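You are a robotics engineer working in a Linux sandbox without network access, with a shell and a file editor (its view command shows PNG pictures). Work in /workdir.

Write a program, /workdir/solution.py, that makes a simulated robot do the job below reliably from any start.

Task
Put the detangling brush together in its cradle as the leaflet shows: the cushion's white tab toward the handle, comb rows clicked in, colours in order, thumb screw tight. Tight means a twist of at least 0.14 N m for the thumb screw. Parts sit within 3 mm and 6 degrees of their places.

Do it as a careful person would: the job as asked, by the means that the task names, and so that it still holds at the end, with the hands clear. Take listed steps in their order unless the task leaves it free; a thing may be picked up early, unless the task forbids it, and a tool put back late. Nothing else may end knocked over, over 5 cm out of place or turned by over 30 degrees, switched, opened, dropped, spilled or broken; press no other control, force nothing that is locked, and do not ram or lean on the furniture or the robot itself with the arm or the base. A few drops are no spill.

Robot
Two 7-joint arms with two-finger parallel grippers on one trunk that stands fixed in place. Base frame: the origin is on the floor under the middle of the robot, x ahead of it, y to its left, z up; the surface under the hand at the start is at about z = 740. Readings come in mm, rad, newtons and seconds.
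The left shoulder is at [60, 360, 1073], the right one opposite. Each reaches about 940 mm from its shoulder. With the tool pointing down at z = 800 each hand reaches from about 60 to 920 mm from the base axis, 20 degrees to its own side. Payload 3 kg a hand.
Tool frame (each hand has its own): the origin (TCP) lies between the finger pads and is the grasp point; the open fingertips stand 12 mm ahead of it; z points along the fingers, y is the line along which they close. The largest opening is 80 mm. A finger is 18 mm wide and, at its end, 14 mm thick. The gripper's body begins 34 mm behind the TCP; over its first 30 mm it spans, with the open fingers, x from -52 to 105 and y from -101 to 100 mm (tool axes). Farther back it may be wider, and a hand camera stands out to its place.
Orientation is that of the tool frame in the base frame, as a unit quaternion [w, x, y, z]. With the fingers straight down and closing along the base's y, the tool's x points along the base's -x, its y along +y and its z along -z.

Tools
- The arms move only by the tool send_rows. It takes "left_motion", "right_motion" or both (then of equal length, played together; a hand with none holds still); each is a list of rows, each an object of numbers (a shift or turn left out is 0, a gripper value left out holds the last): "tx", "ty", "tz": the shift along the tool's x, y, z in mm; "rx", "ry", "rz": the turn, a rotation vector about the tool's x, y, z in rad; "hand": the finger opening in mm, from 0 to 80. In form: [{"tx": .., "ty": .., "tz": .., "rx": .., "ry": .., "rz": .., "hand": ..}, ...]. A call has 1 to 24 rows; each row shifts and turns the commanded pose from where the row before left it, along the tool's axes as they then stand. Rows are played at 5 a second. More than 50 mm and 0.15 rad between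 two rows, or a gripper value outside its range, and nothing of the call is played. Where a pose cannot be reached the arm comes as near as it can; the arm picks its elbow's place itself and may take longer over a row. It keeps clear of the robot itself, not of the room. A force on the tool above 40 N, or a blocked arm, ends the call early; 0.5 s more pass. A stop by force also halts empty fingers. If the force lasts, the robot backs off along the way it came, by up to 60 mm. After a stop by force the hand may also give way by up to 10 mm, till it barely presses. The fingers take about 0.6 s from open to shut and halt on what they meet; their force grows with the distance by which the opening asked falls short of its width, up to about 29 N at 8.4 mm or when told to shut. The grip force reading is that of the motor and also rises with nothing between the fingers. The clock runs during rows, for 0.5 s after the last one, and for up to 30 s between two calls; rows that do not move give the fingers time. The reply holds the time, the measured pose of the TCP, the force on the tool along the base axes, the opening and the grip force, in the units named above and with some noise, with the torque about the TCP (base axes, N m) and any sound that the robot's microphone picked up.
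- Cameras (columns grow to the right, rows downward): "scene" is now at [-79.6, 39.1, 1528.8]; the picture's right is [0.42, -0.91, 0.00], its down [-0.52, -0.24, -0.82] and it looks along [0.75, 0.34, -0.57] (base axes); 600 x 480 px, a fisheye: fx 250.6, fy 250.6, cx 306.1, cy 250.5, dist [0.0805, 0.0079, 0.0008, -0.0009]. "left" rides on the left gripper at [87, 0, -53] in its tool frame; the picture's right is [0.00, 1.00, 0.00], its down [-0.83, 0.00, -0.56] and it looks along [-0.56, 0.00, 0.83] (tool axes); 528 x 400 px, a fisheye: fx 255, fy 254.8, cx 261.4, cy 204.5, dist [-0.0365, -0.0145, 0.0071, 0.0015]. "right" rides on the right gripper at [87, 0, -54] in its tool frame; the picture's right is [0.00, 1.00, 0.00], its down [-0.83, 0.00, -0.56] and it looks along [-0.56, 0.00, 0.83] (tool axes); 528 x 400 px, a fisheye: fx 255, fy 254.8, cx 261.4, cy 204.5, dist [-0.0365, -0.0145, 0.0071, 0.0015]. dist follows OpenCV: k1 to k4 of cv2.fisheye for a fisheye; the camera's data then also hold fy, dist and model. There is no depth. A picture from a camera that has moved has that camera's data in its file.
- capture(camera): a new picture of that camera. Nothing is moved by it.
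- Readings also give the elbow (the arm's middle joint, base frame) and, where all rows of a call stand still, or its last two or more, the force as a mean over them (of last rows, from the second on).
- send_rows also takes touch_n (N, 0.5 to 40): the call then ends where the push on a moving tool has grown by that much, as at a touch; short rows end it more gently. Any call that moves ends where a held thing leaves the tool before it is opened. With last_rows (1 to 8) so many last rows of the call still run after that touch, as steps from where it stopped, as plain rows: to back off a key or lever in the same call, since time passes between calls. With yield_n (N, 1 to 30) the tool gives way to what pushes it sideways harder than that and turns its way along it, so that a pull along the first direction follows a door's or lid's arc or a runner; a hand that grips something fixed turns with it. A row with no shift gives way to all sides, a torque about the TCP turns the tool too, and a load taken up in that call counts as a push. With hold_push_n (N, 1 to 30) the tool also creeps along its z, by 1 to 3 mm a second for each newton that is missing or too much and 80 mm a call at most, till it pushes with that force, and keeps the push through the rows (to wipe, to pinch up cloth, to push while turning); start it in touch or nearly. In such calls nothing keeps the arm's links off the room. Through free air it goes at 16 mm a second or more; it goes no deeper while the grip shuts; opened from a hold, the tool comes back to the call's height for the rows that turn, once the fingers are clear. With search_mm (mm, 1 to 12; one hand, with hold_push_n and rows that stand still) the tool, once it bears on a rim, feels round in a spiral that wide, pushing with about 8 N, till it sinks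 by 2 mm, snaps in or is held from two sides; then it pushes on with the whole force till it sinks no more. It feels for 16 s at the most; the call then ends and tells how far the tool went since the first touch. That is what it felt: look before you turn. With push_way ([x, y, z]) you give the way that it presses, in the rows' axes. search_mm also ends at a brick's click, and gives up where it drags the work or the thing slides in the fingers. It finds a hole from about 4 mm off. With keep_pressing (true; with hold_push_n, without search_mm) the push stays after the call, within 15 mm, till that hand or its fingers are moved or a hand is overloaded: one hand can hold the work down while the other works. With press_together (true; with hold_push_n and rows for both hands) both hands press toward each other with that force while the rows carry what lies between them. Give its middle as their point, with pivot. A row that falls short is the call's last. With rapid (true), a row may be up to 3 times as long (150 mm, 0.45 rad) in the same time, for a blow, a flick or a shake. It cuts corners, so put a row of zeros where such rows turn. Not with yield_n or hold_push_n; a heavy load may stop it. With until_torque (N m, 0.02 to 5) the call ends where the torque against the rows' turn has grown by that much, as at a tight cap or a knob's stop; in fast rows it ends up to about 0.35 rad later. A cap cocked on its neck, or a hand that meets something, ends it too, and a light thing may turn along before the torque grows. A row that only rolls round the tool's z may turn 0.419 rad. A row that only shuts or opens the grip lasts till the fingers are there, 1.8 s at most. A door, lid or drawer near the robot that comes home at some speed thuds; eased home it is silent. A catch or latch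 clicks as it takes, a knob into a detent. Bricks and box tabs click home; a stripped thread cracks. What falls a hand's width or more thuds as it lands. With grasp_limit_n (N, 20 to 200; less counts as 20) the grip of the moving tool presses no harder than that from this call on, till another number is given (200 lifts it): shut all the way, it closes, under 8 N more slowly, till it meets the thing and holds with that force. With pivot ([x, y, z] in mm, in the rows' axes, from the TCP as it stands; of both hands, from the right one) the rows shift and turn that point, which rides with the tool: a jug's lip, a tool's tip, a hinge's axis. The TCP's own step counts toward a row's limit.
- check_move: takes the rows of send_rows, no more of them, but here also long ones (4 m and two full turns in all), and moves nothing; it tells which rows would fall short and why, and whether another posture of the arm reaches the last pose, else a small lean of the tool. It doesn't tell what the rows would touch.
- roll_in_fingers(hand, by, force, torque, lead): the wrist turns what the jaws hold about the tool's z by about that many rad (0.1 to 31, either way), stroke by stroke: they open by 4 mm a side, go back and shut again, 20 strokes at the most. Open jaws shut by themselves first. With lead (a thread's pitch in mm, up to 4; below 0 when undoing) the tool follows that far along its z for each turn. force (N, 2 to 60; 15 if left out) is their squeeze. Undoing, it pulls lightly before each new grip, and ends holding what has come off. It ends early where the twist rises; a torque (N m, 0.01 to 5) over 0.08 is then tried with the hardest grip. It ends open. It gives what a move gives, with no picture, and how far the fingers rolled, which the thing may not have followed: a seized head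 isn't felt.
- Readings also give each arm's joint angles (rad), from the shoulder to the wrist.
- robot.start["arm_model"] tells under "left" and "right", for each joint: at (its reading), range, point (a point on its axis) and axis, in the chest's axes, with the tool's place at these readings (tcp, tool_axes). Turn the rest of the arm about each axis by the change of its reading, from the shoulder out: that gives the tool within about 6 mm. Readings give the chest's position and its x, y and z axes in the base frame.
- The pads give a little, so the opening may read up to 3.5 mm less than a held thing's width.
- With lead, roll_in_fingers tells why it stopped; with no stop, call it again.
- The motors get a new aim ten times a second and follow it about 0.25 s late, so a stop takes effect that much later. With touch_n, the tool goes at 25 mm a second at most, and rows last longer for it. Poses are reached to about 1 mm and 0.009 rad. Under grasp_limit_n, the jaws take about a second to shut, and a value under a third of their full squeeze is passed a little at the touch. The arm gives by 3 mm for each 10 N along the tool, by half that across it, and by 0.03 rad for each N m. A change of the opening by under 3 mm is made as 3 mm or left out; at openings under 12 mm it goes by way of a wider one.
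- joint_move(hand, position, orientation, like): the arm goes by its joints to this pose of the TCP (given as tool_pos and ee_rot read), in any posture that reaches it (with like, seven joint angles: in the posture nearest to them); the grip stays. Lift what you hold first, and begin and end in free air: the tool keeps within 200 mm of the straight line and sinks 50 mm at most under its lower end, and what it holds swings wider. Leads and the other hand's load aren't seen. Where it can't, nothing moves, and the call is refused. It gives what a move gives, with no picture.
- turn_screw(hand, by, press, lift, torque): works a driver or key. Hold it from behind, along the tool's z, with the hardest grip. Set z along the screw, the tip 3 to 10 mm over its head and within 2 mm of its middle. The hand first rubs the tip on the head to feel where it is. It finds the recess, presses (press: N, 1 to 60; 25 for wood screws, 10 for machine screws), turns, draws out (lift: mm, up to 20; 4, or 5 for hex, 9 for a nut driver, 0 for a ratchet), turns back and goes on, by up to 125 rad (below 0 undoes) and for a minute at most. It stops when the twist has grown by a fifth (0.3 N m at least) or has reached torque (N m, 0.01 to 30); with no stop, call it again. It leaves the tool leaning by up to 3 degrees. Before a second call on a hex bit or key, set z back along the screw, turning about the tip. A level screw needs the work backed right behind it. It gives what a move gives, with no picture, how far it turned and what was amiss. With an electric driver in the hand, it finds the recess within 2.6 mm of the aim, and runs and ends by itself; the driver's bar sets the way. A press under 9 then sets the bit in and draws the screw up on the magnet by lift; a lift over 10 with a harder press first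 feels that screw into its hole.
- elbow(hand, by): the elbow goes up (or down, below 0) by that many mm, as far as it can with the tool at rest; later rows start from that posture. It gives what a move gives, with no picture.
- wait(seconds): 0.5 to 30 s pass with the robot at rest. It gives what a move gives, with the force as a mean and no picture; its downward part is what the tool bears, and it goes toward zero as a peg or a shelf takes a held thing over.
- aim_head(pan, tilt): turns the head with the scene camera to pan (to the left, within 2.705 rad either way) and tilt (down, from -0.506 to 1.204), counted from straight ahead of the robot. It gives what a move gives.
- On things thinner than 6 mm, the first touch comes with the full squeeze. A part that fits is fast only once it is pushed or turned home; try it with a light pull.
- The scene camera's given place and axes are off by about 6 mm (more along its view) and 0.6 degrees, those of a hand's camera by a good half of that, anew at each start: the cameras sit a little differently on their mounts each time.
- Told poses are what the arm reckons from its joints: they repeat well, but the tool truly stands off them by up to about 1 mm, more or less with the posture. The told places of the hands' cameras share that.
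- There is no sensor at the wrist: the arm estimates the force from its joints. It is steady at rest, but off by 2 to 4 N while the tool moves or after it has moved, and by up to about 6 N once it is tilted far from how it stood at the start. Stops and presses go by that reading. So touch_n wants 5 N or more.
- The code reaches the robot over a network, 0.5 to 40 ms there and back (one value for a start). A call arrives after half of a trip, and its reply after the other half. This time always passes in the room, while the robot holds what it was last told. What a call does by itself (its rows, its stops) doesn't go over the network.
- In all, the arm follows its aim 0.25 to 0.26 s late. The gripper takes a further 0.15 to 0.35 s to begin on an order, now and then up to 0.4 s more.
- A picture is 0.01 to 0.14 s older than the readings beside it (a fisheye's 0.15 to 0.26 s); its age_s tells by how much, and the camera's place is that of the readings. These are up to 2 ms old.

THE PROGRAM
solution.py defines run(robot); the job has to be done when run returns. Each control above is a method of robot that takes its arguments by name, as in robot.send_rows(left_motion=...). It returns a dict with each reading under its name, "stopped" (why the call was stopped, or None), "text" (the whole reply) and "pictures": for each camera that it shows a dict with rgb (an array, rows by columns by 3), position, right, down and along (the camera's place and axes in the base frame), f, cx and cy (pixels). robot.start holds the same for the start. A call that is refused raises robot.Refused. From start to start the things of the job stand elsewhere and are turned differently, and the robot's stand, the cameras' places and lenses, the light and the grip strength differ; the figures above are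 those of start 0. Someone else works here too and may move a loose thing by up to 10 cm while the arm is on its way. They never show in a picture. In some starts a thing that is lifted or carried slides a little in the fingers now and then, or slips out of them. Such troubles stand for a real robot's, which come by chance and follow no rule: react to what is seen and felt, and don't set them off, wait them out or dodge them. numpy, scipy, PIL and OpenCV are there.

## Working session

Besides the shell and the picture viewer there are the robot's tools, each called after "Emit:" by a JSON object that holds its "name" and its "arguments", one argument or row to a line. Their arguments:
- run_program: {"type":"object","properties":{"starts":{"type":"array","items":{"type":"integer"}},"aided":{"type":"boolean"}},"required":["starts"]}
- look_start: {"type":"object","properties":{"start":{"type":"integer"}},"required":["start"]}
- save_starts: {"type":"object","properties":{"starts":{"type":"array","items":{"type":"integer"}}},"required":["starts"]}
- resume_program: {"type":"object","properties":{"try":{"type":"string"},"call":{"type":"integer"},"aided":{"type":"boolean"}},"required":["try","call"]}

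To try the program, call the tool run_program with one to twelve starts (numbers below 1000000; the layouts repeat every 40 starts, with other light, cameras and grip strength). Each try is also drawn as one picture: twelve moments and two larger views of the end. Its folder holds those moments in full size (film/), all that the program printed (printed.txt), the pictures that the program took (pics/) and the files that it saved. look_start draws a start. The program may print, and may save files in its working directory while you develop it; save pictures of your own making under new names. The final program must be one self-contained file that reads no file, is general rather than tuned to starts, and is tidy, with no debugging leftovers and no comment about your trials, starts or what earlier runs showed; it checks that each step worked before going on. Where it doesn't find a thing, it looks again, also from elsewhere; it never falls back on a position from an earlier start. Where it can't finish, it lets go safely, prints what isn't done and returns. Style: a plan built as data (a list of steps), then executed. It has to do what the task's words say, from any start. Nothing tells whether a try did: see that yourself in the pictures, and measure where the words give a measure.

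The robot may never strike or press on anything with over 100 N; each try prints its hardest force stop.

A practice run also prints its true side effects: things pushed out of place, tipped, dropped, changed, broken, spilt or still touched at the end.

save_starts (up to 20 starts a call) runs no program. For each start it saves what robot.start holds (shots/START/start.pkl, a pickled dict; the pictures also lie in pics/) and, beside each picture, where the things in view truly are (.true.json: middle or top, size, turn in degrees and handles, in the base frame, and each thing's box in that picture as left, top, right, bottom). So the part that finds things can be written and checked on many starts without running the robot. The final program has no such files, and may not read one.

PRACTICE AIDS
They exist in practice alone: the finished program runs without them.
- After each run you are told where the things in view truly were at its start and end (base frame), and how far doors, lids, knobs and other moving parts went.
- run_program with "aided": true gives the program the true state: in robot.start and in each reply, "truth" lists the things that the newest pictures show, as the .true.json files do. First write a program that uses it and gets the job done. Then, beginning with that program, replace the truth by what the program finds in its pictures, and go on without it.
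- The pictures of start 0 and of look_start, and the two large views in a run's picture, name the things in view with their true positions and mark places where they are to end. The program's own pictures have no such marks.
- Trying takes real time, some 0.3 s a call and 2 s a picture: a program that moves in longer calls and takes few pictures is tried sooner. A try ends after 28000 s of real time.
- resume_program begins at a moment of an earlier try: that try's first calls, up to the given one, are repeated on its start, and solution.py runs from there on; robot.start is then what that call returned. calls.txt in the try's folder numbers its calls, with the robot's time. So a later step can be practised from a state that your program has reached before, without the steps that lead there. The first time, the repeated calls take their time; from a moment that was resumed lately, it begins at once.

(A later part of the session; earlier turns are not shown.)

```bash
cd /workdir && cp dev/final_a.py solution.py && cat dev/src/*.py | md5sum && md5sum solution.py && grep -nEi "truth|open\(|pickle|\.json|imwrite|debug|TODO|start [0-9]|trial|earlier run|sleep" solution.py; awk 'length>120' solution.py | wc -l; sed -n 1,420p solution.py
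```

```text
a1bf2a5bcf7c5e95dc2a75087a6aee3c  -
a1bf2a5bcf7c5e95dc2a75087a6aee3c  solution.py
1007:        trials = tried([*guesses, *likely], views[:1])
1009:            trials = ranked(trials + tried([*guesses, *(trial.pose for trial in trials[:4])], views))
1010:            if close and part in self.loose() and not (trials and trials[0].merit > CONVINCING):
1013:                trials += tried([guess for _, guess in distinct(found, unlike, 8)], views, (10, 6, 4, 2.5, 1.5))
1014:        return ranked(trials + [NOT_SEEN])[0]
1030:        trials = [(LEAST_OVERLAP, NOT_SEEN)]
1036:                trials.append((sighting.overlap * self.likelihood(part, place), sighting))
1038:        _, _, part.pose, part.views = ranked(trials)[0][1]
0
"""Assemble the detangling brush in its cradle with two arms and their hand cameras.

Block models of the kit are fitted to the cameras' pictures. For each part a planner picks the next move (put it
into its seat, tip it upright, or make room for it), and the part is looked at again before every move.
PLAN, at the end of the file, lists the steps of the job.

Lengths are in mm and angles in rad unless a name says degrees. A pose is a 4x4 matrix.
"""
from collections import namedtuple
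from functools import cached_property, lru_cache
from itertools import islice, product

import cv2
import numpy as np
from scipy import ndimage
from scipy.spatial.transform import Rotation

# ---------------------------------------------------------------- poses

LEVEL = np.eye(3)
AHEAD, LEFT, UP = LEVEL


def turn(axis, degrees):
    """Rotation matrix about a named axis."""
    return Rotation.from_euler(axis, degrees, degrees=True).as_matrix()


def pose(position=(0, 0, 0), rotation=None):
    matrix = np.eye(4)
    matrix[:3, 3] = position
    if rotation is not None:
        matrix[:3, :3] = rotation
    return matrix


def inverse(matrix):
    return pose(-matrix[:3, :3].T @ matrix[:3, 3], matrix[:3, :3].T)


def apply(matrix, points):
    return np.asarray(points, float) @ matrix[:3, :3].T + matrix[:3, 3]


def small_pose(step):
    """Pose from three shifts and a rotation vector."""
    return pose(step[:3], Rotation.from_rotvec(step[3:6]).as_matrix())


def pose_step(matrix):
    return np.concatenate([matrix[:3, 3], Rotation.from_matrix(matrix[:3, :3]).as_rotvec()])


def shifted(matrix, shift):
    return pose(matrix[:3, 3] + shift, matrix[:3, :3])


def nudged(matrix, step, axes):
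    """The pose shifted, and turned about its own origin, along these axes."""
    return pose(matrix[:3, 3] + axes @ step[:3], Rotation.from_rotvec(axes @ step[3:6]).as_matrix() @ matrix[:3, :3])


def gap(a, b):
    """Distance and angle in degrees between two poses."""
    angle = Rotation.from_matrix(a[:3, :3].T @ b[:3, :3]).magnitude()
    return float(np.linalg.norm(a[:3, 3] - b[:3, 3])), float(np.degrees(angle))


def near(a, b, distance, degrees):
    return bool((np.array(gap(a, b)) < (distance, degrees)).all())


def lattice(xs, ys, z):
    """A level grid of points."""
    return np.stack(np.meshgrid(xs, ys, [z], indexing='ij'), -1)[:, :, 0].astype(float)


def unit(vectors):
    return vectors / np.maximum(np.linalg.norm(vectors, axis=-1, keepdims=True), 1e-9)


def heading(vector):
    """Direction of a vector in the table's plane, in degrees."""
    return float(np.degrees(np.arctan2(vector[1], vector[0])))


def wrap(degrees):
    return (degrees + 180.0) % 360.0 - 180.0


# ---------------------------------------------------------------- shapes

class Block:
    """A prism along z whose section is a rounded rectangle; `cut` makes it a hollow."""

    def __init__(self, centre, size, heights, radius=0.0, tone=None, cut=False, taper=1.0):
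        self.centre = np.array(centre, float)
        self.half = np.array(size, float) / 2
        self.low, self.high = heights
        self.radius, self.tone, self.cut, self.taper = radius, tone, cut, taper

    def scale(self, z):
        return 1 + (self.taper - 1) * np.clip((z - self.low) / (self.high - self.low), 0, 1)

    def distance(self, points):
        """Signed distance of points from the block, below zero inside."""
        scale = self.scale(points[..., 2]) if self.taper != 1 else 1.0
        radius = self.radius * scale
        x = np.abs(points[..., 0] - self.centre[0]) - self.half[0] * scale + radius
        y = np.abs(points[..., 1] - self.centre[1]) - self.half[1] * scale + radius
        side = np.hypot(np.maximum(x, 0), np.maximum(y, 0)) + np.minimum(np.maximum(x, y), 0) - radius
        ends = np.maximum(self.low - points[..., 2], points[..., 2] - self.high)
        return np.hypot(np.maximum(side, 0), np.maximum(ends, 0)) + np.minimum(np.maximum(side, ends), 0)

    def outline(self, spacing):
        """Points round the section, from its middle, and their outward normals."""
        core = self.half - self.radius
        points, normals = [], []
        for quarter, (sx, sy) in enumerate([(1, 1), (-1, 1), (-1, -1), (1, -1)]):
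            corner = core * (sx, sy)
            count = max(3, round(self.radius * 1.57 / spacing)) if self.radius else 0
            for angle in (quarter + (np.arange(count) + 0.5) / max(count, 1)) * np.pi / 2:
                normals.append((np.cos(angle), np.sin(angle)))
                points.append(corner + self.radius * np.array(normals[-1]))
            following = core * (-sy, sx)
            count = round(np.linalg.norm(following - corner) / spacing)
            angle = (quarter + 1) * np.pi / 2
            for share in (np.arange(count) + 0.5) / max(count, 1):
                normals.append((np.cos(angle), np.sin(angle)))
                points.append(corner + share * (following - corner) + self.radius * np.array(normals[-1]))
        return np.array(points), np.array(normals)

    def place(self, section, z):
        """3D points from section points and heights."""
        z = np.broadcast_to(z, len(section)).astype(float)
        return np.column_stack([self.centre + section * self.scale(z)[:, None], z])

    def levels(self, spacing):
        count = max(2, round((self.high - self.low) / spacing))
        return self.low + (np.arange(count) + 0.5) / count * (self.high - self.low)

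    def creases(self, spacing):
        """Points on the block's sharp edges with the normals of the two faces that meet there."""
        section, normals = self.outline(spacing)
        normals = np.column_stack([normals, np.zeros(len(normals))])
        found = [(self.place(section, z), normals, np.tile(UP * way, (len(section), 1)))
                 for z, way in ((self.low, -1), (self.high, 1))]
        if not self.radius:
            z = self.levels(spacing)
            for sx in (-1, 1):
                for sy in (-1, 1):
                    found.append((self.place(np.tile(self.half * (sx, sy), (len(z), 1)), z),
                                  np.tile([sx, 0.0, 0.0], (len(z), 1)), np.tile([0.0, sy, 0.0], (len(z), 1))))
        return [np.concatenate(column) for column in zip(*found)]

    def flanks(self, eye, spacing):
        """Points where the line of sight from `eye` grazes the rounded sides, with their normals."""
        sight = eye[:2] - self.centre
        reach = np.linalg.norm(sight)
        if reach < 2 * self.half.max():
            return np.zeros((0, 3)), np.zeros((0, 3))
        z = self.levels(spacing)
        points, normals = [], []
        for way in (-1, 1):
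            across = way * np.array([-sight[1], sight[0]]) / reach
            corner = np.sign(across) * (self.half - self.radius)
            toward = sight - corner
            angle = np.arctan2(toward[1], toward[0]) + way * np.arccos(self.radius / np.linalg.norm(toward))
            normal = np.array([np.cos(angle), np.sin(angle)])
            points.append(self.place(np.tile(corner + self.radius * normal, (len(z), 1)), z))
            normals.append(np.tile([*normal, 0.0], (len(z), 1)))
        return np.concatenate(points), np.concatenate(normals)


class Shape:
    """Blocks added and cut in order, with the sharp edges that a camera can see on them."""

    def __init__(self, blocks, spacing=2.0):
        self.blocks, self.spacing, self.tone = blocks, spacing, blocks[0].tone
        self.solids = [block for block in blocks if not block.cut]
        self.corners = [np.vstack([block.place(section, z) for z in (block.low, block.high)])
                        for block in self.solids for section in [self.hull(block)]]
        self.box = np.array([np.vstack(self.corners).min(0), np.vstack(self.corners).max(0)])
        columns = []
        for index, block in enumerate(blocks):
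            points, first, second = block.creases(spacing)
            quadrants = np.stack([self.distance(points + 0.2 * (a * first + b * second)) < 0
                                  for a, b in ((-1, -1), (1, -1), (-1, 1), (1, 1))], 1)
            convex = quadrants.sum(1) == 1
            signs = np.array([(1, 1), (-1, 1), (1, -1), (-1, -1)])[quadrants.argmax(1)]
            columns.append((points[convex], (first * signs[:, :1])[convex],
                            (second * signs[:, 1:])[convex], np.full(convex.sum(), index)))
        self.points, self.first, self.second, self.owner = [np.concatenate(c) for c in zip(*columns)]

    @staticmethod
    def hull(block):
        if block.radius:
            angles = np.radians(np.arange(11.25, 360, 22.5))
            ring = np.column_stack([np.cos(angles), np.sin(angles)])
            return np.sign(ring) * (block.half - block.radius) + block.radius * ring
        return block.half * [(1, 1), (-1, 1), (-1, -1), (1, -1)]

    def distance(self, points):
        result = np.full(points.shape[:-1], 1e3)
        for block in self.blocks:
            own = block.distance(points)
            result = np.maximum(result, -own) if block.cut else np.minimum(result, own)
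        return result

    @cached_property
    def skin(self):
        """Points all over the surface, about half the spacing apart, and the tone of each."""
        grain = self.spacing / 2
        axes = [np.linspace(low + 0.05, high - 0.05, int((high - low) / grain) + 2) for low, high in self.box.T]
        points = np.stack(np.meshgrid(*axes), -1).reshape(-1, 3)
        points = points[np.abs(self.distance(points) + grain / 2) < grain / 2]
        slope = np.column_stack([self.distance(points + step) - self.distance(points - step) for step in 0.02 * LEVEL])
        points = points - unit(slope) * (self.distance(points)[:, None] + 0.05)
        nearest = np.argmin([block.distance(points) for block in self.solids], axis=0)
        return points, np.array([block.tone for block in self.solids])[nearest]

    @cached_property
    def body(self):
        """The points of the surface that have the main tone."""
        points, tones = self.skin
        return points[tones == self.tone]

    def blocks_rays(self, starts, ways, near=0.6, far=140.0):
        """Which rays run into the shape between `near` and `far`."""
        with np.errstate(divide='ignore', invalid='ignore'):
            cuts = (self.box[:, None, :] - starts) / ways
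        travel = np.maximum(np.nanmax(cuts.min(0), 1), near)
        leave = np.minimum(np.nanmin(cuts.max(0), 1), far)
        hit = np.zeros(len(starts), bool)
        active = np.flatnonzero(travel < leave)
        while len(active):
            free = self.distance(starts[active] + travel[active, None] * ways[active])
            hit[active[free < -0.02]] = True
            travel[active] += np.maximum(free, 0.7)
            active = active[~hit[active] & (travel[active] < leave[active])]
        return hit

    def visible_edges(self, eye):
        """Edge points seen from `eye`: points, tangents, outward ways, block numbers, and which are outline."""
        sight = unit(eye - self.points)
        facing = np.stack([(normals * sight).sum(1) for normals in (self.first, self.second)], 1)
        keep = facing.max(1) > 0.05
        columns = [(self.points[keep], np.cross(self.first, self.second)[keep],
                    (self.first + self.second)[keep], self.owner[keep], facing.min(1)[keep] < 0)]
        for index, block in enumerate(self.blocks):
            if block.radius and not block.cut:
                points, normals = block.flanks(eye, self.spacing)
                columns.append((points, np.tile(UP, (len(points), 1)), normals,
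                                np.full(len(points), index), np.ones(len(points), bool)))
        points, tangents, outward, owner, rim = [np.concatenate(c) for c in zip(*columns)]
        sight = unit(eye - points)
        across = unit(np.cross(sight, tangents))
        across *= np.where((across * outward).sum(1) < 0, -1, 1)[:, None]
        seen = ~self.blocks_rays(points + 0.15 * unit(outward), sight)
        seen &= np.abs((sight * tangents).sum(1)) < 0.95
        points, tangents, across, owner, rim, sight = (
            column[seen] for column in (points, tangents, across, owner, rim, sight))
        rim[rim] = ~self.blocks_rays(points[rim] + 0.8 * across[rim], -sight[rim], near=-20.0)
        return points, tangents, across, owner, rim


def resting(shape, rotation, place):
    """The pose of a shape that is turned so and lies with its middle over a place on a surface."""
    lowest = (np.vstack(shape.corners) @ rotation[2]).min()
    return pose([*(place[:2] - (rotation @ shape.box.mean(0))[:2]), place[2] - lowest], rotation)


def shell(low, high, spacing):
    """Points on the faces of a box."""
    axes = [np.linspace(a, b, int(np.ceil((b - a) / spacing)) + 1) for a, b in zip(low, high)]
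    points = np.stack(np.meshgrid(*axes), -1).reshape(-1, 3)
    return points[((points == low) | (points == high)).any(1)]


# The gripper as boxes in the tool frame: one shut finger, and the body with its camera and the wrist.
FINGER = [((-9, 0, -8), (9, 14, 12)), ((-10, 0, -18), (10, 20, -8)), ((-10.5, 2, -40), (10.5, 28, -18))]
GRIPPER = [((-32, -102, -100), (32, 102, -34)), ((-52, -50, -110), (0, 50, -45)), ((0, -50, -110), (75, 50, -35)),
           ((75, -50, -110), (93, 50, -47)), ((93, -50, -110), (105, 50, -57)), ((-60, -60, -230), (60, 60, -110))]
FINGER_POINTS = np.vstack([shell(low, high, 2) for low, high in FINGER])
GRIPPER_POINTS = np.vstack([shell(low, high, 8) for low, high in GRIPPER])


def finger_points(opening):
    return np.vstack([(FINGER_POINTS + LEFT * opening / 2) * (1, side, 1) for side in (-1, 1)])

# ---------------------------------------------------------------- the kit
# The brush's frame has its origin on the table under the middle of the pocket, and x toward the handle.

TABLE_HEIGHT = 740.0        # roughly; it is measured at the start
ROW_COLOURS = ['red', 'orange', 'yellow', 'green', 'blue']      # from the tip toward the handle
RIM_HEIGHT, POCKET_FLOOR, CUSHION_HEIGHT, FRAME_HEIGHT = 22.0, 17.0, 12.0, 8.0
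SLOT_PITCH, SCREW_HOLE, HOLDER_HEIGHT = 16.0, 64.0, 17.5
THREAD_LENGTH, THREAD_PITCH = 6.0, 1.0

BACK = Shape([
    Block((0, 0), (103.4, 55.4), (9, RIM_HEIGHT), 10, 'purple'),
    Block((68, 0), (36, 23.6), (9, RIM_HEIGHT), 0, 'purple'),
    Block((117.3, 0), (94.6, 23.2), (9, RIM_HEIGHT), 10, 'purple'),
    Block((0, 0), (88, 46), (POCKET_FLOOR, RIM_HEIGHT), 0, 'purple', cut=True),
    Block((44, 0), (10, 17.2), (POCKET_FLOOR + 2, RIM_HEIGHT), 0, 'purple', cut=True),
    Block((SCREW_HOLE, 0), (5.1, 5.1), (10, RIM_HEIGHT), 2.55, 'purple', cut=True),
], 2.5)
CRADLE = Shape([Block((27, 0), (196, 87.6), (0, 7.8), 0, 'brown'), Block((-56, 0), (7, 31), (1, 17), 0, 'brown')]
               + [Block((x, side * y), size, (1, top), 0, 'brown') for side in (-1, 1)
                  for x, y, size, top in ((-28, 33, (17, 8), 17), (28, 33, (17, 8), 17), (56, 22, (7, 11), 17),
                                          (105, 17, (19, 8), 17), (80, 34, (7, 7), 10))], 3.0)
RACK = Shape([Block((0, 0), (183.6, 51.8), (0, 3.8), 0, 'brown')]
             + [Block((36 * slot + side * 6.2, 0), (4, 29.6), (1, 11), 0, 'brown')
                for slot in range(-2, 3) for side in (-1, 1)], 3.0)
HOLDER = Shape([Block((0, 0), (26, 26), (0, HOLDER_HEIGHT), 13, 'brown'),
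                Block((0, 0), (6, 6), (1, HOLDER_HEIGHT), 3, 'brown', cut=True)], 1.5)
CUSHION, CUSHION_GRIPPED = (         # the fingers squash its rubber a little
    Shape([Block((0, 0), (87, 45 * squash), (0, 4.9), 0, 'black'),
           Block((0, 0), (82.2, 41 * squash), (1, CUSHION_HEIGHT), 0, 'black'),
           Block((45.4, 0), (6, 14.4), (2.4, 5.2), 0, 'white'),
           Block((39.4, 0), (4.4, 14.6), (10, CUSHION_HEIGHT + 0.3), 0, 'white')]
          + [Block((SLOT_PITCH * slot, 0), (7.5, 33 * squash), (3, CUSHION_HEIGHT), 0, 'black', cut=True)
             for slot in range(-2, 3)]) for squash in (1.0, 0.96))
FRAME = Shape([Block((0, 0), (104, 56), (0, FRAME_HEIGHT), 10.5, 'white'),
               Block((62, 0), (30, 22), (0, FRAME_HEIGHT), 0, 'white'),
               Block((0, 0), (83.4, 42), (0, FRAME_HEIGHT), 0, 'white', cut=True),
               Block((SCREW_HOLE, 0), (6.4, 6.4), (0, FRAME_HEIGHT), 3.2, 'white', cut=True)])
# A comb row stands on its foot at z = 0; the screw's origin is under its knob, the shank points down.
ROWS = {colour: Shape([Block((0, 0), (6.4, 31.6), (0, 10), 0, colour),
                       Block((0, 0), (8.2, 36.5), (9, 16.5), 0, colour)]
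                      + [Block((0, 6.6 * (tooth - 2.5)), (3.9, 3.9), (15.5, 32.5), 1.95, colour, taper=0.65)
                         for tooth in range(6)], 1.6) for colour in ROW_COLOURS}
SCREW, SCREW_GRIPPED = (             # the hand's shadow changes its colours
    Shape([Block((0, 0), (21.2, 21.2), (0, 12), 10.6, knob), Block((0, 0), (4.6, 4.6), (-15.5, 1), 2.3, shank)], 1.3)
    for knob, shank in (('pink', 'steel'), ('shaded pink', 'shaded steel')))

# A hold: the point between the pads and the line along which they close (part's frame), the part's width there,
# how far the fingertips reach below the point, a cost for being a worse hold, and a shift toward the camera's side.
Hold = namedtuple('Hold', 'point axis width depth cost lead', defaults=(0.0,))
ROW_HOLDS = ([Hold((0, 0, 12.75 + aside), LEFT, 36.5, depth, 0.8 * abs(aside) + cost)
              for aside in (0, 4, -4, 7.5, -7.5) for depth, cost in ((2.8, 0), (0.9, 7), (-0.6, 14))]
             + [Hold((0, aside, 16.25), UP, 32.5, 2.8, 8 + 0.5 * abs(aside)) for aside in (0, 6, -6, 11, -11)]
             + [Hold((0, aside, height), AHEAD, width, 2.8, 16 + 0.3 * abs(aside))
                for aside in (0, 12, -12) for height, width in ((12.75, 8.2), (3, 6.4), (26, 3.4))])
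CUSHION_HOLDS = ([Hold((aside, 0, height), LEFT, width, depth, cost + 0.3 * abs(aside))
                  for height, width, depth, cost in ((8.5, 41, 1.5, 5), (2.45, 45, 6, 0))
                  for aside in (0, 15, -15, 28, -28)]
                 + [Hold((0, side * 15, 6), UP, CUSHION_HEIGHT, 2, 10) for side in (-1, 1)])
FRAME_HOLDS = ([Hold((aside, 0, 4), LEFT, 56, 2, 0.2 * abs(aside - 5)) for aside in (5, 28, -15, -30)]
               + [Hold((66, 0, 4), LEFT, 22, 2, 12)]
               + [Hold((-46.85, aside, 4), AHEAD, 10.3, 2, 16) for aside in (0, 10, -10)]
               + [Hold((along, side * aside, 4), UP, FRAME_HEIGHT, 2, 14)
                  for along, aside in ((67, 0), (47, 18), (-47, 18), (0, 23)) for side in (-1, 1)]
               + [Hold((aside, side * 24.5, 4), LEFT, 7, 2, 16) for aside in (0, 20, -20) for side in (-1, 1)])
SCREW_HOLDS = ([Hold((0, 0, 6 + aside), turn('z', yaw) @ LEFT, 21.2, depth, abs(aside) + cost)
                for yaw in (0, 45, 90, 135) for aside in (0, 5, -5) for depth, cost in ((7, 0), (4, 3), (2.5, 9))]
               + [Hold((0, 0, 6), UP, 12, -4.2, 10), Hold((0, 0, -1.75), UP, 27.5, 5, 15)])

# A kind of part: its shape, the ways it can lie (the usual one first), the degrees about its z after which it
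# looks the same, its holds, and its shape in the fingers if that differs. Then, how it is fitted: from which way
# of lying, by which hold and at which pitch of the fingers; the thing it goes into, its pose there, how deep it
# enters, the push, and whether it clicks.
Kind = namedtuple('Kind', 'shape rests symmetry holds gripped ready hold pitch seat home entry push clicks',
                  defaults=((LEVEL,), 360, (), None, 0, None, 0, None, None, 0.0, 0.0, False))
ON_SIDE = turn('y', 90)
KIT = {
    'brush back': Kind(BACK), 'rack': Kind(RACK), 'holder': Kind(HOLDER),
    'cushion': Kind(CUSHION, (LEVEL, turn('x', 180)), 360, CUSHION_HOLDS, CUSHION_GRIPPED, hold=CUSHION_HOLDS[0],
                    seat='brush back', home=pose([0, 0, POCKET_FLOOR]), entry=5.0, push=10.0),
    **{colour + ' row': Kind(ROWS[colour], (ON_SIDE, LEVEL, turn('x', 90)), 180, ROW_HOLDS,
                             ready=1, hold=Hold((0, 0, 12.75), LEFT, 36.5, 1.5, 0, 2.5), seat='cushion',
                             home=pose([SLOT_PITCH * (slot - 2), 0, 3]), entry=9.0, push=24.0, clicks=True)
       for slot, colour in enumerate(ROW_COLOURS)},
    'frame': Kind(FRAME, holds=FRAME_HOLDS, hold=FRAME_HOLDS[0],
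                  seat='cushion', home=pose([0, 0, RIM_HEIGHT - POCKET_FLOOR]), entry=7.0, push=10.0),
    'thumb screw': Kind(SCREW, (ON_SIDE, turn('y', 180)), 3, SCREW_HOLDS, SCREW_GRIPPED,
                        hold=Hold((0, 0, 7), LEFT, 21.2, 5.5, 0), pitch=55, seat='frame',
                        home=pose([SCREW_HOLE, 0, FRAME_HEIGHT + THREAD_LENGTH]), entry=9.5, push=6.0),
}


@lru_cache
def twins(symmetry):
    """The turns about its z that leave a part looking the same."""
    return np.array([turn('z', yaw) for yaw in range(0, 360, symmetry)])


def nearest_twin(kind, where, other):
    """Of the poses in which a part looks as it does at `where`, the one that is turned most like `other`."""
    turns = twins(kind.symmetry)
    return where @ pose(rotation=turns[(turns * (where[:3, :3].T @ other[:3, :3])).sum((1, 2)).argmax()])


Rest = namedtuple('Rest', 'number degrees pose')


def nearest_rest(kind, where):
    """The way of lying that a pose is nearest to, how far it is off, and its twin that the rest describes."""
    turns = twins(kind.symmetry)
    agreement = np.array([rest[2] @ turns @ where[2, :3] for rest in kind.rests])
    number, twin = np.unravel_index(agreement.argmax(), agreement.shape)
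    return Rest(int(number), np.degrees(np.arccos(min(agreement.max(), 1.0))), where @ pose(rotation=turns[twin].T))


def laid_flat(kind, where, surface):
    """The pose that a part would settle into on a level surface."""
    rest = nearest_rest(kind, where)
    lean = Rotation.align_vectors([UP], [rest.pose[:3, :3] @ kind.rests[rest.number][2]])[0].as_matrix()
    return resting(kind.shape, lean @ rest.pose[:3, :3], [*apply(where, kind.shape.box.mean(0))[:2], surface])

# ---------------------------------------------------------------- pictures

WOOD = np.array([188.0, 156.0, 112.0])      # every picture is balanced so that the table has this colour

BAND = 10.0                                 # width of the border round a thing that should not have its tone

# tone: middle and half width of the hue, then the ranges of saturation and value
TONES = {
    'red': (3, 11, (0.42, 1.5), (0.12, 2.0)),
    'orange': (23, 8, (0.64, 1.5), (0.42, 2.0)),
```

```bash
cd /workdir && cat dev/src/h_job.py | sed -n 1,330p
```

```text
# ---------------------------------------------------------------- the work

TOUCH = 6.0                 # N: the push at which a careful descent ends
HOVER = 30.0                # height over a grasp from which the last look is taken
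TRAVEL_GAP = 15.0           # height kept over all things on the way
ASKEW, STROKE = 30.0, 50.0  # degrees: how far from square to the brush the jaws begin a stroke, and its length
RUN_IN, TIGHT = 0.18, 0.22  # N m: the twists at which the screw is taken as seated, and then as tight
LAST_TURN = [{'rz': 0.035}] * 12    # slow rows that then follow with the hardest grip, till the pads slip


def raised(tool, level):
    return shifted(tool, UP * max(0.0, level - tool[2, 3]))


class Job:
    """The two arms at the bench; one works at a time and the other waits aside."""

    def __init__(self, robot):
        self.robot, self.bench = robot, Bench()
        readings = dict(robot.start)
        self.arms = [Arm(robot, name, readings) for name in ('right', 'left')]
        self.held = None        # the move whose part is in the hand; its grasp is kept up to date

    # ---- getting about

    def park(self, arm):
        aside = upright([350, 450 * arm.side, self.bench.table + 310], 0)
        if not near(arm.tool, aside, 20, 10):
            arm.go(raised(arm.aim, self.bench.table + 160))
            arm.go(aside)
            arm.unwind(aside)

    def use(self, arm):
        self.arm = arm
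        for other in self.arms:
            if other is not arm:
                self.park(other)

    def travel(self, goal, opening=None):
        """Rise, cross over all that is on the table, and come down to a pose."""
        arm = self.arm
        points = [GRIPPER_POINTS, finger_points(arm.opening), finger_points(opening or arm.opening)]
        if self.held:
            points.append(apply(inverse(self.held.grasp), self.held.part.shape.skin[0]))
        points, relief = np.vstack(points), Relief(self.bench, self.bench.things(), TALL_CLUTTER)
        level = TRAVEL_GAP + max(tool[2, 3] - relief.clearance(apply(tool, points), 10)
                                 for tool in arm.path(arm.aim, goal, 10))
        if level > arm.aim[2, 3]:
            arm.go(raised(arm.aim, level), step=15)
        arm.go(raised(goal, level), opening=opening)
        if level > goal[2, 3]:
            arm.go(goal, step=5, touch_n=TOUCH + 2)
        if not near(arm.tool, goal, 2, 1.5):
            arm.go(goal, step=2, rest=2, touch_n=TOUCH + 2)
        if not near(arm.tool, goal, 4, 3):
            raise Stopped('the hand fell short of its pose')

    def descend(self, goal, slow=6.0):
        """Go down to a pose, the last mm slowly; returns the height left if a touch ends the way."""
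        if self.arm.aim[2, 3] > goal[2, 3] + slow + 2:
            self.arm.go(shifted(goal, UP * slow), step=3, touch_n=TOUCH)
        return self.arm.tool[2, 3] - goal[2, 3] if self.arm.move(goal, step=1, touch_n=TOUCH)['stopped'] else 0.0

    # ---- looking

    def look(self):
        self.arm.send(REST * 2)
        return self.arm.look()

    def viewpoint(self, place, distance, twist):
        """A tool pose that far from a place and pointing at it, leaning as little as the reach allows."""
        way = heading(place - self.arm.shoulder)
        for lean in range(0, 50, 10):
            rotation = turn('z', way) @ turn('y', -lean) @ turn('z', -twist * self.arm.side) @ DOWN
            tool = pose(place - distance * rotation[:, 2], rotation)
            if self.arm.reaches(tool):
                break
        return self.within_reach(tool)

    def within_reach(self, tool):
        inward = unit((self.arm.shoulder - tool[:3, 3]) * (1, 1, 0))
        return next(pulled for pulled in (shifted(tool, inward * by) for by in range(0, 600, 5))
                    if self.arm.reaches(pulled, 10))

    def look_near(self, place, distance, twist):
        """A view of a place by the nearer arm, from high enough to clear all things."""
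        self.use(min(self.arms, key=lambda arm: np.linalg.norm((place - arm.shoulder)[:2]) + 30 * arm.side))
        tool = self.viewpoint(place, distance, twist)
        room = Relief(self.bench, self.bench.things(), TALL_CLUTTER).room(tool, 80, 10)
        self.travel(shifted(tool, UP * max(0.0, TRAVEL_GAP - room)), 80)
        return self.look()

    def overview(self, centre, height=275.0):
        """Views of the table's near and far part on this arm's side."""
        views = []
        for ahead in (-90, 70):
            place = [centre[0] + ahead, centre[1] + 20 + 130 * self.arm.side, self.bench.table + height]
            self.arm.go(raised(self.arm.aim, place[2]))
            self.arm.go(self.within_reach(upright(place, 0, 12)), opening=80)
            views.append(self.look())
        return views

    def circle_brush(self):
        """Close views of the brush from all round, which tell how the camera sits on its mount."""
        place = self.bench.back.pose[:3, 3] + UP * 75
        views = []
        for twist, tilt in ((-85, 0), (0, 0), (60, 22), (60, -18), (100, 0), (165, 0)):
            yaw = heading(place - self.arm.shoulder) - twist * self.arm.side
            self.arm.go(self.within_reach(upright(place, yaw, tilt)))
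            views.append(self.look())
        return views

    def calibrate(self, views):
        """Fit the brush's pose and a camera's mount to its views; returns how well they then agree."""
        back = Thing(BACK, self.bench.back.pose, [8, 8, 0.01, 0.003, 0.003, 0.05])
        fit(back, views, reaches=(16, 12, 8, 5, 3, 2, 1.5, 1.5), mount_slack=[4, 4, 4, 0.008, 0.008, 0.008])
        self.bench.back.pose = back.pose
        return np.mean([back.support(view) for view in views])

    def feel_height(self):
        """Touch the floor of the pocket with the shut fingers, which gives the table's height."""
        bench, arm = self.bench, self.arm
        floor = upright(apply(bench.back.pose, UP * (POCKET_FLOOR + 12)), heading(bench.back.pose[:3, 0]) + 180)
        arm.go(shifted(floor, UP * 30), opening=0, rest=3)
        height = self.descend(shifted(floor, UP * -12), 22) - 12
        arm.go(shifted(floor, UP * 50))
        if abs(height) > 10:
            raise Stopped('the pocket was not felt where it was seen')
        bench.table = bench.back.pose[2, 3] + height
        bench.back.pose = shifted(bench.back.pose, UP * height)

    def survey(self):
        """Find the brush, calibrate both cameras on it, and find all else."""
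        bench, right, left = self.bench, *self.arms
        ahead = np.array([600.0, 0.0, bench.table])
        if not bench.find(bench.back, [arm.look() for arm in self.arms], ahead, (350, 500)):
            views = [view for arm in self.arms for view in (self.use(arm) or self.overview(ahead))]
            if not bench.find(bench.back, views, ahead, (350, 500)):
                raise Stopped('the brush was not seen')
        wide, close = [], {}
        for arm in (left, right):
            self.use(arm)
            wide += self.overview(bench.back.middle)
            close[arm] = self.circle_brush()
        if self.calibrate(close[right]) > 0.25:
            self.feel_height()
        if min(self.calibrate(close[arm]) for arm in (left, right)) < 0.4:
            raise Stopped('the close views of the brush do not agree')
        bench.take_stock(wide)

    def seek(self, part):
        """Look for a part round the place where it last was, then all over the table; True if it is found."""
        bench = self.bench
        views = []
        for twist in (0, 75, -60) if part.place is not None else ():
            views.append(self.look_near(part.place, 130, twist))
            bench.observe(views[-1])
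            if bench.find(part, views, part.place, (170, 170)):
                return True
        for height, arm in product((275.0, 200.0), self.arms):
            self.use(arm)
            if bench.find(part, self.overview(bench.back.middle, height)):
                return True
        return False

    def inspect(self, part):
        """Look at a part from close by, from two sides."""
        for twist in (0, 75):
            if part.pose is not None:
                self.bench.observe(self.look_near(part.middle, 70, twist), part)
        if part.pose is not None:
            self.bench.confirm(part)

    # ---- handling

    def approach(self, move):
        """Hover over a part and look again; returns its pose, or None if it no longer lies as planned."""
        part, planned = move.part, move.origin @ move.grasp
        self.use(move.arm)
        self.travel(shifted(planned, UP * HOVER), 0 if move.purpose == 'drag' else move.width + 2 * move.margin)
        self.bench.observe(self.look(), part)
        if part.pose is None:
            return None
        where = nearest_twin(part.kind, part.pose, move.origin)
        if not (near(where @ move.grasp, planned, 3, 6)
                and Planner(self.bench, self.arms, part).has_room(where, move, move.margin - 1)):
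            return None
        part.sure, part.views = False, []
        self.arm.go(shifted(where @ move.grasp, UP * (HOVER - 4)))
        return where

    def pick(self, move, where):
        """Close the fingers on a part that lies at this pose."""
        part = move.part
        part.failed.append(move.grasp)
        if self.descend(where @ move.grasp) > 1.5:
            raise Stopped(f'the fingers met something at the {part.name}')
        self.arm.grip(0)
        if not max(move.width - 5, 1.5) < self.arm.opening < move.width + 2.5:
            self.arm.grip(move.width + 2 * move.margin)
            raise Stopped(f'the fingers did not close on the {part.name} as expected')
        part.failed.pop()
        self.held = move._replace(grasp=inverse(where) @ self.arm.tool)
        part.forget()

    def drag(self, move, where):
        """Press lightly on a part that lies at this pose and draw it over the table."""
        arm, shift = self.arm, move.goal[:3, 3] - move.origin[:3, 3]
        if not 1 < self.descend(shifted(where @ move.grasp, UP * -4), 10) < 8:
            raise Stopped(f'the {move.part.name} was not felt where it was seen')
        arm.go(shifted(arm.aim, shift), step=4, hold_push_n=8, push_way=arm.downward)
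        move.part.pose = shifted(where, shift)
        arm.go(shifted(arm.aim, UP * HOVER), step=10)

    def carry_out(self, move):
        where = self.approach(move)
        if where is None:
            return
        if move.purpose == 'drag':
            self.drag(move, where)
        elif move.purpose == 'fit':
            self.pick(move, where)
            self.insert()
        else:
            self.pick(move, where)
            self.put_down(move.goal)

    def let_go(self, where, rise=HOVER):
        """Open the hand on a part that stands at this pose, and rise from it."""
        move, self.held = self.held, None
        move.part.pose = where
        self.arm.grip(move.width + 8)
        self.arm.go(shifted(self.arm.aim, UP * rise), step=10)

    def put_down(self, goal):
        """Lay the held part on the table; one that is to stand is lowered till it touches."""
        part, tool = self.held.part, goal @ self.held.grasp
        self.travel(shifted(tool, UP * 14))
        self.descend(shifted(tool, UP * (-1.0 if self.held.purpose == 'tip' else 0.6)), 12)
        self.let_go(laid_flat(part.kind, goal, self.bench.table))
        part.sure = nearest_rest(part.kind, goal).degrees < 12

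    def sight_seat(self):
        """Fit the held part and its seat to one picture; returns the part's pose at home."""
        bench, part, view = self.bench, self.held.part, self.look()
        taken, others = view.tool @ inverse(self.held.grasp), bench.things()
        fits = [fit(Thing(part.kind.gripped or part.shape, shifted(taken, UP * -slide), IN_FINGERS, view.tool[:3, :3]),
                    [view], others, (8, 5, 3, 2, 1.5)) for slide in (0, 3.5, 7)]
        support, held = ranked((seen.support(view, others) - 0.03 * gap(seen.pose, taken)[0], seen) for seen in fits)[0]
        if support < 0.25:
            raise Stopped(f'the {part.name} is not seen in the fingers')
        self.held = self.held._replace(grasp=inverse(held.pose) @ view.tool)
        if gap(held.pose, taken)[0] > 3.3:
            raise Stopped(f'the {part.name} has slid in the fingers')
        bench.refit_brush(view, held)
        return nearest_twin(part.kind, bench.home(part), self.held.goal)

    def push_home(self, tool):
        """Lower the held part into its seat and press it, feeling round for the seat if it bears on the rim."""
        arm, part, clicks = self.arm, self.held.part, self.arm.clicks
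        on_rim = self.descend(shifted(tool, UP * -2), 20) - 2 > part.kind.entry / 2
        plain, firm = ({'hold_push_n': force} for force in (part.kind.push, min(2 * part.kind.push, 30)))
        for push in [plain] * (not on_rim) + [{**plain, 'search_mm': 3}, firm]:
            arm.send(REST * 6, push_way=arm.downward, **push)
            if arm.clicks > clicks if part.kind.clicks else arm.tool[2, 3] < tool[2, 3] + 2:
                return
        raise Stopped(f'the {part.name} did not ' + ('click in' if part.kind.clicks else 'go home'))

    def insert(self):
        """Bring the held part over its seat, aim it by two looks, push it home and see that it sits."""
        arm, part = self.arm, self.held.part
        self.travel(shifted(self.held.goal @ self.held.grasp, UP * 42))
        tool = self.sight_seat() @ self.held.grasp
        arm.go(shifted(tool, UP * 42))
        arm.go(shifted(tool, UP * (part.kind.entry + 6)), step=3, touch_n=TOUCH)
        home = self.sight_seat()
        tool = home @ self.held.grasp
        arm.go(shifted(tool, UP * (part.kind.entry + 4)))
        self.push_home(tool)
        self.let_go(home, 40)
        for view in (self.look, lambda: self.look_near(part.middle, 70, 75)):
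            if self.bench.sits(part, view()):
                part.fitted = True
                return
        part.fitted = part.kind.clicks      # what has clicked in would pull its seat out with it
        raise Stopped(f'the {part.name} is not seen in its place')

    def fit_part(self, name):
        """Move a part, and whatever is in its way, till it sits in its place."""
        part = self.bench.parts[name]
        for _ in range(14):
            if part.fitted:
                return
            for other in self.bench.loose():
                if other.pose is None and (other is part or not other.missing):
                    other.missing = not self.seek(other)
            if part.missing:
                raise Stopped(f'the {name} was not seen')
            if not part.sure:
                self.inspect(part)
                continue
            if self.bench.caught(part):
                part.pose, part.fitted = self.bench.home(part), True
                return
            move = next_move(self.bench, self.arms, part)
            if move is None:
                part.sure = False
                raise Stopped(f'there is no room to take the {name}')
            if not move.part.sure:
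                self.inspect(move.part)
            else:
                self.carry_out(move)
        if not part.fitted:
            raise Stopped(f'the {name} did not get to its place')

    def screw_gap(self, screw):
        """How far a picture shows the screw's knob over the frame."""
        view, others = self.look(), self.bench.things(screw)
        screw.slack = np.array([1, 1, 4, 1e-3, 1e-3, 1e-3])
        if fit(screw, [view], others, (8, 5, 3, 2, 1.5)).support(view, others) < 0.3:
            raise Stopped(f'the {screw.name} is not seen in its hole')
        return screw.pose[2, 3] - self.bench.home(screw)[2, 3] + THREAD_LENGTH

    def tighten(self, name):
        """Turn the screw in by short strokes, which keep the fingers clear of the comb rows."""
        screw, yaw = self.bench.parts[name], heading(self.bench.back.pose[:3, 0]) + 180 + ASKEW
        seated = upright(self.bench.home(screw)[:3, 3] + UP * (16 - THREAD_LENGTH), yaw)
        self.use(next(arm for arm in self.arms if arm.reaches(seated)))
```

```bash
cd /workdir && cat dev/src/h_job.py | sed -n 331,700p
```

```text
        self.travel(shifted(seated, UP * 30), 33)
        left = min(self.screw_gap(screw), THREAD_LENGTH)
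        self.arm.go(shifted(seated, UP * left), step=2, touch_n=TOUCH)
        twists = [RUN_IN, TIGHT]
        while twists and left > -THREAD_LENGTH:
            self.arm.go(shifted(seated, UP * max(left, 0.0)), opening=33)
            reply = self.arm.call('roll_in_fingers', hand=self.arm.name, by=float(np.radians(STROKE)), force=15,
                                  torque=twists[0], lead=THREAD_PITCH)
            if 'twist at the wrist rose' in reply['text']:
                twists.pop(0)
            left -= THREAD_PITCH * STROKE / 360
        self.arm.go(shifted(seated, UP * max(left, 0.0)), opening=33)
        self.arm.grip(0)
        self.arm.send(LAST_TURN + REST * 2)
        self.arm.grip(33)
        screw.pose[2, 3] = self.bench.home(screw)[2, 3] - THREAD_LENGTH + max(left, 0.0)
        self.arm.go(shifted(self.arm.aim, UP * 20), step=10)
        self.arm.go(shifted(seated, UP * 30))
        if self.screw_gap(screw) > 2.5 or twists:
            raise Stopped(f'the {name} is not down and tight')

    def secure_rows(self):
        """If a comb row was heard to pop out, press on the rows from the handle on till it has clicked in again."""
        for colour in reversed(ROW_COLOURS):
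            if sum(arm.clicks for arm in self.arms) >= len(ROW_COLOURS):
                return
            row, yaw = self.bench.parts[colour + ' row'], heading(self.bench.back.pose[:3, 0]) + 180
            teeth = upright(apply(row.pose, UP * (row.shape.box[1, 2] + 12)), yaw)
            self.use(next(arm for arm in self.arms if arm.reaches(teeth)))
            self.travel(shifted(teeth, UP * 20), 0)
            if not 0 < self.descend(shifted(teeth, UP * -4), 12) < 9:
                raise Stopped(f'the {row.name} is not felt in its place')
            self.arm.send(REST * 6, push_way=self.arm.downward, hold_push_n=row.kind.push)
            self.arm.go(shifted(teeth, UP * 20), step=10)

    def check(self):
        """See from up to three sides that the comb rows and the frame are still in their places."""
        unseen = [part for part in self.bench.parts.values() if part.kind.seat == 'cushion']
        for twist in (0, 75, -60):
            view = self.look_near(self.bench.back.pose[:3, 3], 120, twist)
            unseen = [part for part in unseen if not self.bench.sits(part, view)]
            if not unseen:
                return
        raise Stopped('not seen in place: ' + ', '.join(part.name for part in unseen))

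    def withdraw(self):
        for arm in self.arms:
            self.park(arm)

    # ---- troubles

    def lay_back(self):
        """Rise clear and lay what the hand still holds on a free place, as it lay when it was taken."""
        self.arm.move(shifted(self.arm.aim, UP * 25), step=10)
        move = self.held
        if move and self.arm.opening > max(move.width - 6, 1.5):
            planner = Planner(self.bench, self.arms, move.part)
            goals = [goal for level in (True, False) for goal in planner.free_poses(move.origin, STAGE, level)]
            self.put_down((planner.placing([move], goals) or move._replace(goal=move.origin)).goal)

    def give_up_part(self):
        """Open a hand that has lost its part or can't lay it down; the part will be sought from there."""
        if self.held:
            self.held.part.place, self.held = np.append(self.arm.tool[:2, 3], self.bench.table), None
            self.arm.grip(min(self.arm.opening + 8, 80))

    def attempt(self, words, action, *arguments):
        """Carry out a step and tell whether it worked; if not, say why."""
        try:
            action(self, *arguments)
        except Exception as trouble:
            print(f'{words}: {trouble}')
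            return False
        return True


PLAN = [
    ('find the parts', Job.survey),
    ('put the cushion in, tab toward the handle', Job.fit_part, 'cushion'),
    *[(f'click the {colour} comb row in', Job.fit_part, f'{colour} row') for colour in ROW_COLOURS],
    ('lay the frame on', Job.fit_part, 'frame'),
    ('set the thumb screw in its hole', Job.fit_part, 'thumb screw'),
    ('tighten the thumb screw', Job.tighten, 'thumb screw'),
    ('keep the comb rows clicked in', Job.secure_rows),
    ('look the brush over', Job.check),
    ('take the hands away', Job.withdraw),
]
RECOVERY = [
    ('lay the held part down', Job.lay_back),
    ('let go', Job.give_up_part),
    ('take the hands away', Job.withdraw),
]
ATTEMPTS = 8


def run(robot):
    job = Job(robot)
    for number, step in enumerate(PLAN):
        for _ in range(ATTEMPTS):
            if job.attempt(*step):
                break
            for remedy in RECOVERY:
                job.attempt(*remedy)
        else:
            print('Not done: ' + '; '.join(words for words, *_ in PLAN[number:]))
            return
    print('The brush is together and its screw is tight.')
```

```bash
cd /workdir && cp -r dev/src dev/src_v6 && cat runs/031_start112/printed.txt | cut -c1-220 | head -90; cat dev/trace.py
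```

```text
TIGHT 4 troubles


# ======== dev trace ========
import pickle, traceback, time as _time
_LOG = []
class _Recorder:
    def __init__(s, robot):
        s.robot, s.start, s.Refused, s.n, s.truth, s.t = robot, robot.start, robot.Refused, 0, {}, 0
        s.note(robot.start); _LOG.append(('start', {}, s.slim(robot.start)))
    def note(s, r):
        for o in r.get('truth') or []: s.truth[o['name']] = o
        s.t = r.get('time_s', s.t)
    def slim(s, r):
        r = dict(r); r['text'] = '\n'.join(l for l in r.get('text', '').split('\n') if not l.startswith('truth'))
        r['pictures'] = {k: {a: b for a, b in v.items() if a != 'rgb'} for k, v in (r.get('pictures') or {}).items()}
        return r
    def __getattr__(s, name):
        def call(**a):
            s.n += 1
            r = getattr(s.robot, name)(**a); s.note(r); _LOG.append((name, a, s.slim(r)))
            extra = [l.replace('the force on the tool changed by as much as was asked','TOUCH').split('; the commanded pose')[0][:200] for l in r.get('text', '').split('\n') if l and not l.startswith(('left_', 'right_', 'time_s', 'chest', 'head pan', 'left joints', 'right joints', 'truth'))]
            if name != 'capture' and (r.get('stopped') or 'heard' in r['text'] or 'hold_push_n' in a or (name == 'roll_in_fingers' and 'rose' in r['text'])):
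                h = a.get('hand') or ('left' if 'left_motion' in a else 'right')
                print(f'      #{s.n} {name}', {k: v for k, v in a.items() if 'motion' not in k and k != 'push_way'}, r[h + '_tool_pos'], 'F', r[h + '_contact_force'], 'op', r[h + '_opening'], extra)
            return r
        return call
_R = None
def _tname(n): return {'cushion': 'brush cushion', 'frame': 'brush frame'}.get(n, n.replace(' row', ' comb row'))
def _err(p):
    t = _R.truth.get(_tname(p.name))
    if p.pose is None: return f'{p.name} LOST' + (f" true {t['centre']}" if t else '')
    return f"{p.name} {p.middle.round(1)} r{p.rest.number}/{p.rest.degrees:.0f} " + (f"ov {p.overlap(p.views[0]) or 0:.2f} sup {p.support(p.views[0]):.2f} nv{len(p.views)}" if p.views else '') + (f" err {(p.middle - t['centre']).round(1)} ttilt {t['tilt']}" if t else '')
def _wrap(cls, name, before=None, after=None):
    f = getattr(cls, name)
    def g(self, *a, **k):
        if before: print(f'#{_R.n} t{_R.t:.0f} {name}', before(self, *a, **k))
        r = f(self, *a, **k)
        if after and after(self, r, *a, **k) != 'ok': print(f'   #{_R.n} {name} ->', after(self, r, *a, **k))
        return r
    setattr(cls, name, g)
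    for plan in (PLAN, RECOVERY):
        for i, st in enumerate(plan):
            if st[1] is f: plan[i] = (st[0], g, *st[2:])
_wrap(Job, 'survey', after=lambda j, r: f'table {j.bench.table:.2f} back {j.bench.back.pose[:3,3].round(1)} mounts {[a.mount[:3].round(1) for a in j.arms]}\n     ' + '\n     '.join(_err(p) for p in j.bench.loose()))
_wrap(Job, 'inspect', after=lambda j, r, p: _err(p))
_wrap(Job, 'seek', before=lambda j, p: p.name, after=lambda j, r, p: _err(p))
_wrap(Job, 'pick', after=lambda j, r, m, w: f'op {j.arm.opening}')
_wrap(Job, 'approach', before=lambda j, m: f"{m.purpose} {m.arm.name} w{m.width} m{m.margin} lean {np.degrees(np.linalg.norm(yaw_and_lean((m.part.pose@m.grasp)[:3,:3])[1])):.0f} {_err(m.part)}", after=lambda j, r, m: 'ok' if r is not None else 'REPLAN ' + _err(m.part))
_sight = Job.sight_seat
def _sight2(j):
    g = j.held.grasp; b = j.bench.back.pose
    try: r = _sight(j)
    except Stopped: print('   sight: slid', pose_step(j.held.grasp @ inverse(g))[:3].round(1)); raise
    d = pose_step(j.held.grasp @ inverse(g))
    seat = j.bench.parts[j.held.part.kind.seat]
    print(f'   #{_R.n} sight: inhand {d[:3].round(2)} {np.degrees(d[3:]).round(1)} back {(j.bench.back.pose[:3,3]-b[:3,3])[:2].round(2)} seat {apply(inverse(j.bench.back.pose), seat.pose[:3,3])[:2].round(2)} home {(r@j.held.grasp)[:3,3].round(1)}')
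    return r
Job.sight_seat = _sight2
_wrap(Bench, 'sits', after=lambda b, r, p, v: f'{r} ' + _err(p))
_wrap(Job, 'screw_gap', after=lambda j, r, p: f'{r:.1f} ' + _err(p))
_wrap(Job, 'calibrate', after=lambda j, r, v: f'{r:.2f}')
_wrap(Job, 'tighten', before=lambda j, n: '', after=lambda j, r, n: 'tight')
_wrap(Job, 'lay_back', before=lambda j: f'op {j.arm.opening} held {j.held is not None}')
_wrap(Job, 'check', after=lambda j, r: 'checked')
def _attempt(j, words, action, *a):
    try: action(j, *a)
    except Exception as e:
        print(f'{words}: {e}')
        if not isinstance(e, (Stopped, j.robot.Refused)): print('BUG', traceback.format_exc())
        return False
    return True
Job.attempt = _attempt
_STATE = {}
_look = Arm.look
def _look2(a):
    v = _look(a); j = _JOB[0]; b = j.bench
    _STATE[_R.n] = dict(mount=a.mount.copy(), poses={k: p.pose for k, p in b.parts.items()}, fitted=[k for k, p in b.parts.items() if p.fitted],
        views={k: [getattr(w, 'n', 0) for w in p.views] for k, p in b.parts.items()}, held=j.held and (j.held.part.name, j.held.grasp, j.held.purpose), caller=traceback.extract_stack()[-3].name,
        table=b.table, leaflet=b.leaflet, clutter=b.clutter, large=b.large, wood=b.wood, truth=dict(_R.truth))
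    v.n = _R.n
    return v
Arm.look = _look2
_JOB = [None]
_init = Job.__init__
def _init2(j, r): _init(j, r); _JOB[0] = j
Job.__init__ = _init2
_LINES = []
_print = print
def print(*a, **k): _LINES.append(' '.join(map(str, a)))
_run = run
def run(robot):
    global _R
    np.set_printoptions(suppress=True, linewidth=200)
    _R = _Recorder(robot); t0 = _time.process_time()
    try: _run(_R)
    except Exception: print('CRASH', traceback.format_exc())
    trouble = [l for l in _LINES if not l.startswith(('#', ' ', 'The brush is'))]
    print(f'END calls {_R.n} t {_R.t:.0f} cpu {_time.process_time()-t0:.0f}')
    _print('TIGHT' if any('-> tight' in l for l in _LINES) else 'FAILED', len(trouble), 'troubles')
    if getattr(robot, 'replay', 0) != 1:
        pickle.dump(_LOG, open('log.pkl', 'wb')); pickle.dump(_STATE, open('state.pkl', 'wb')); open('trace.txt', 'w').write('\n'.join(_LINES) + '\n')
```

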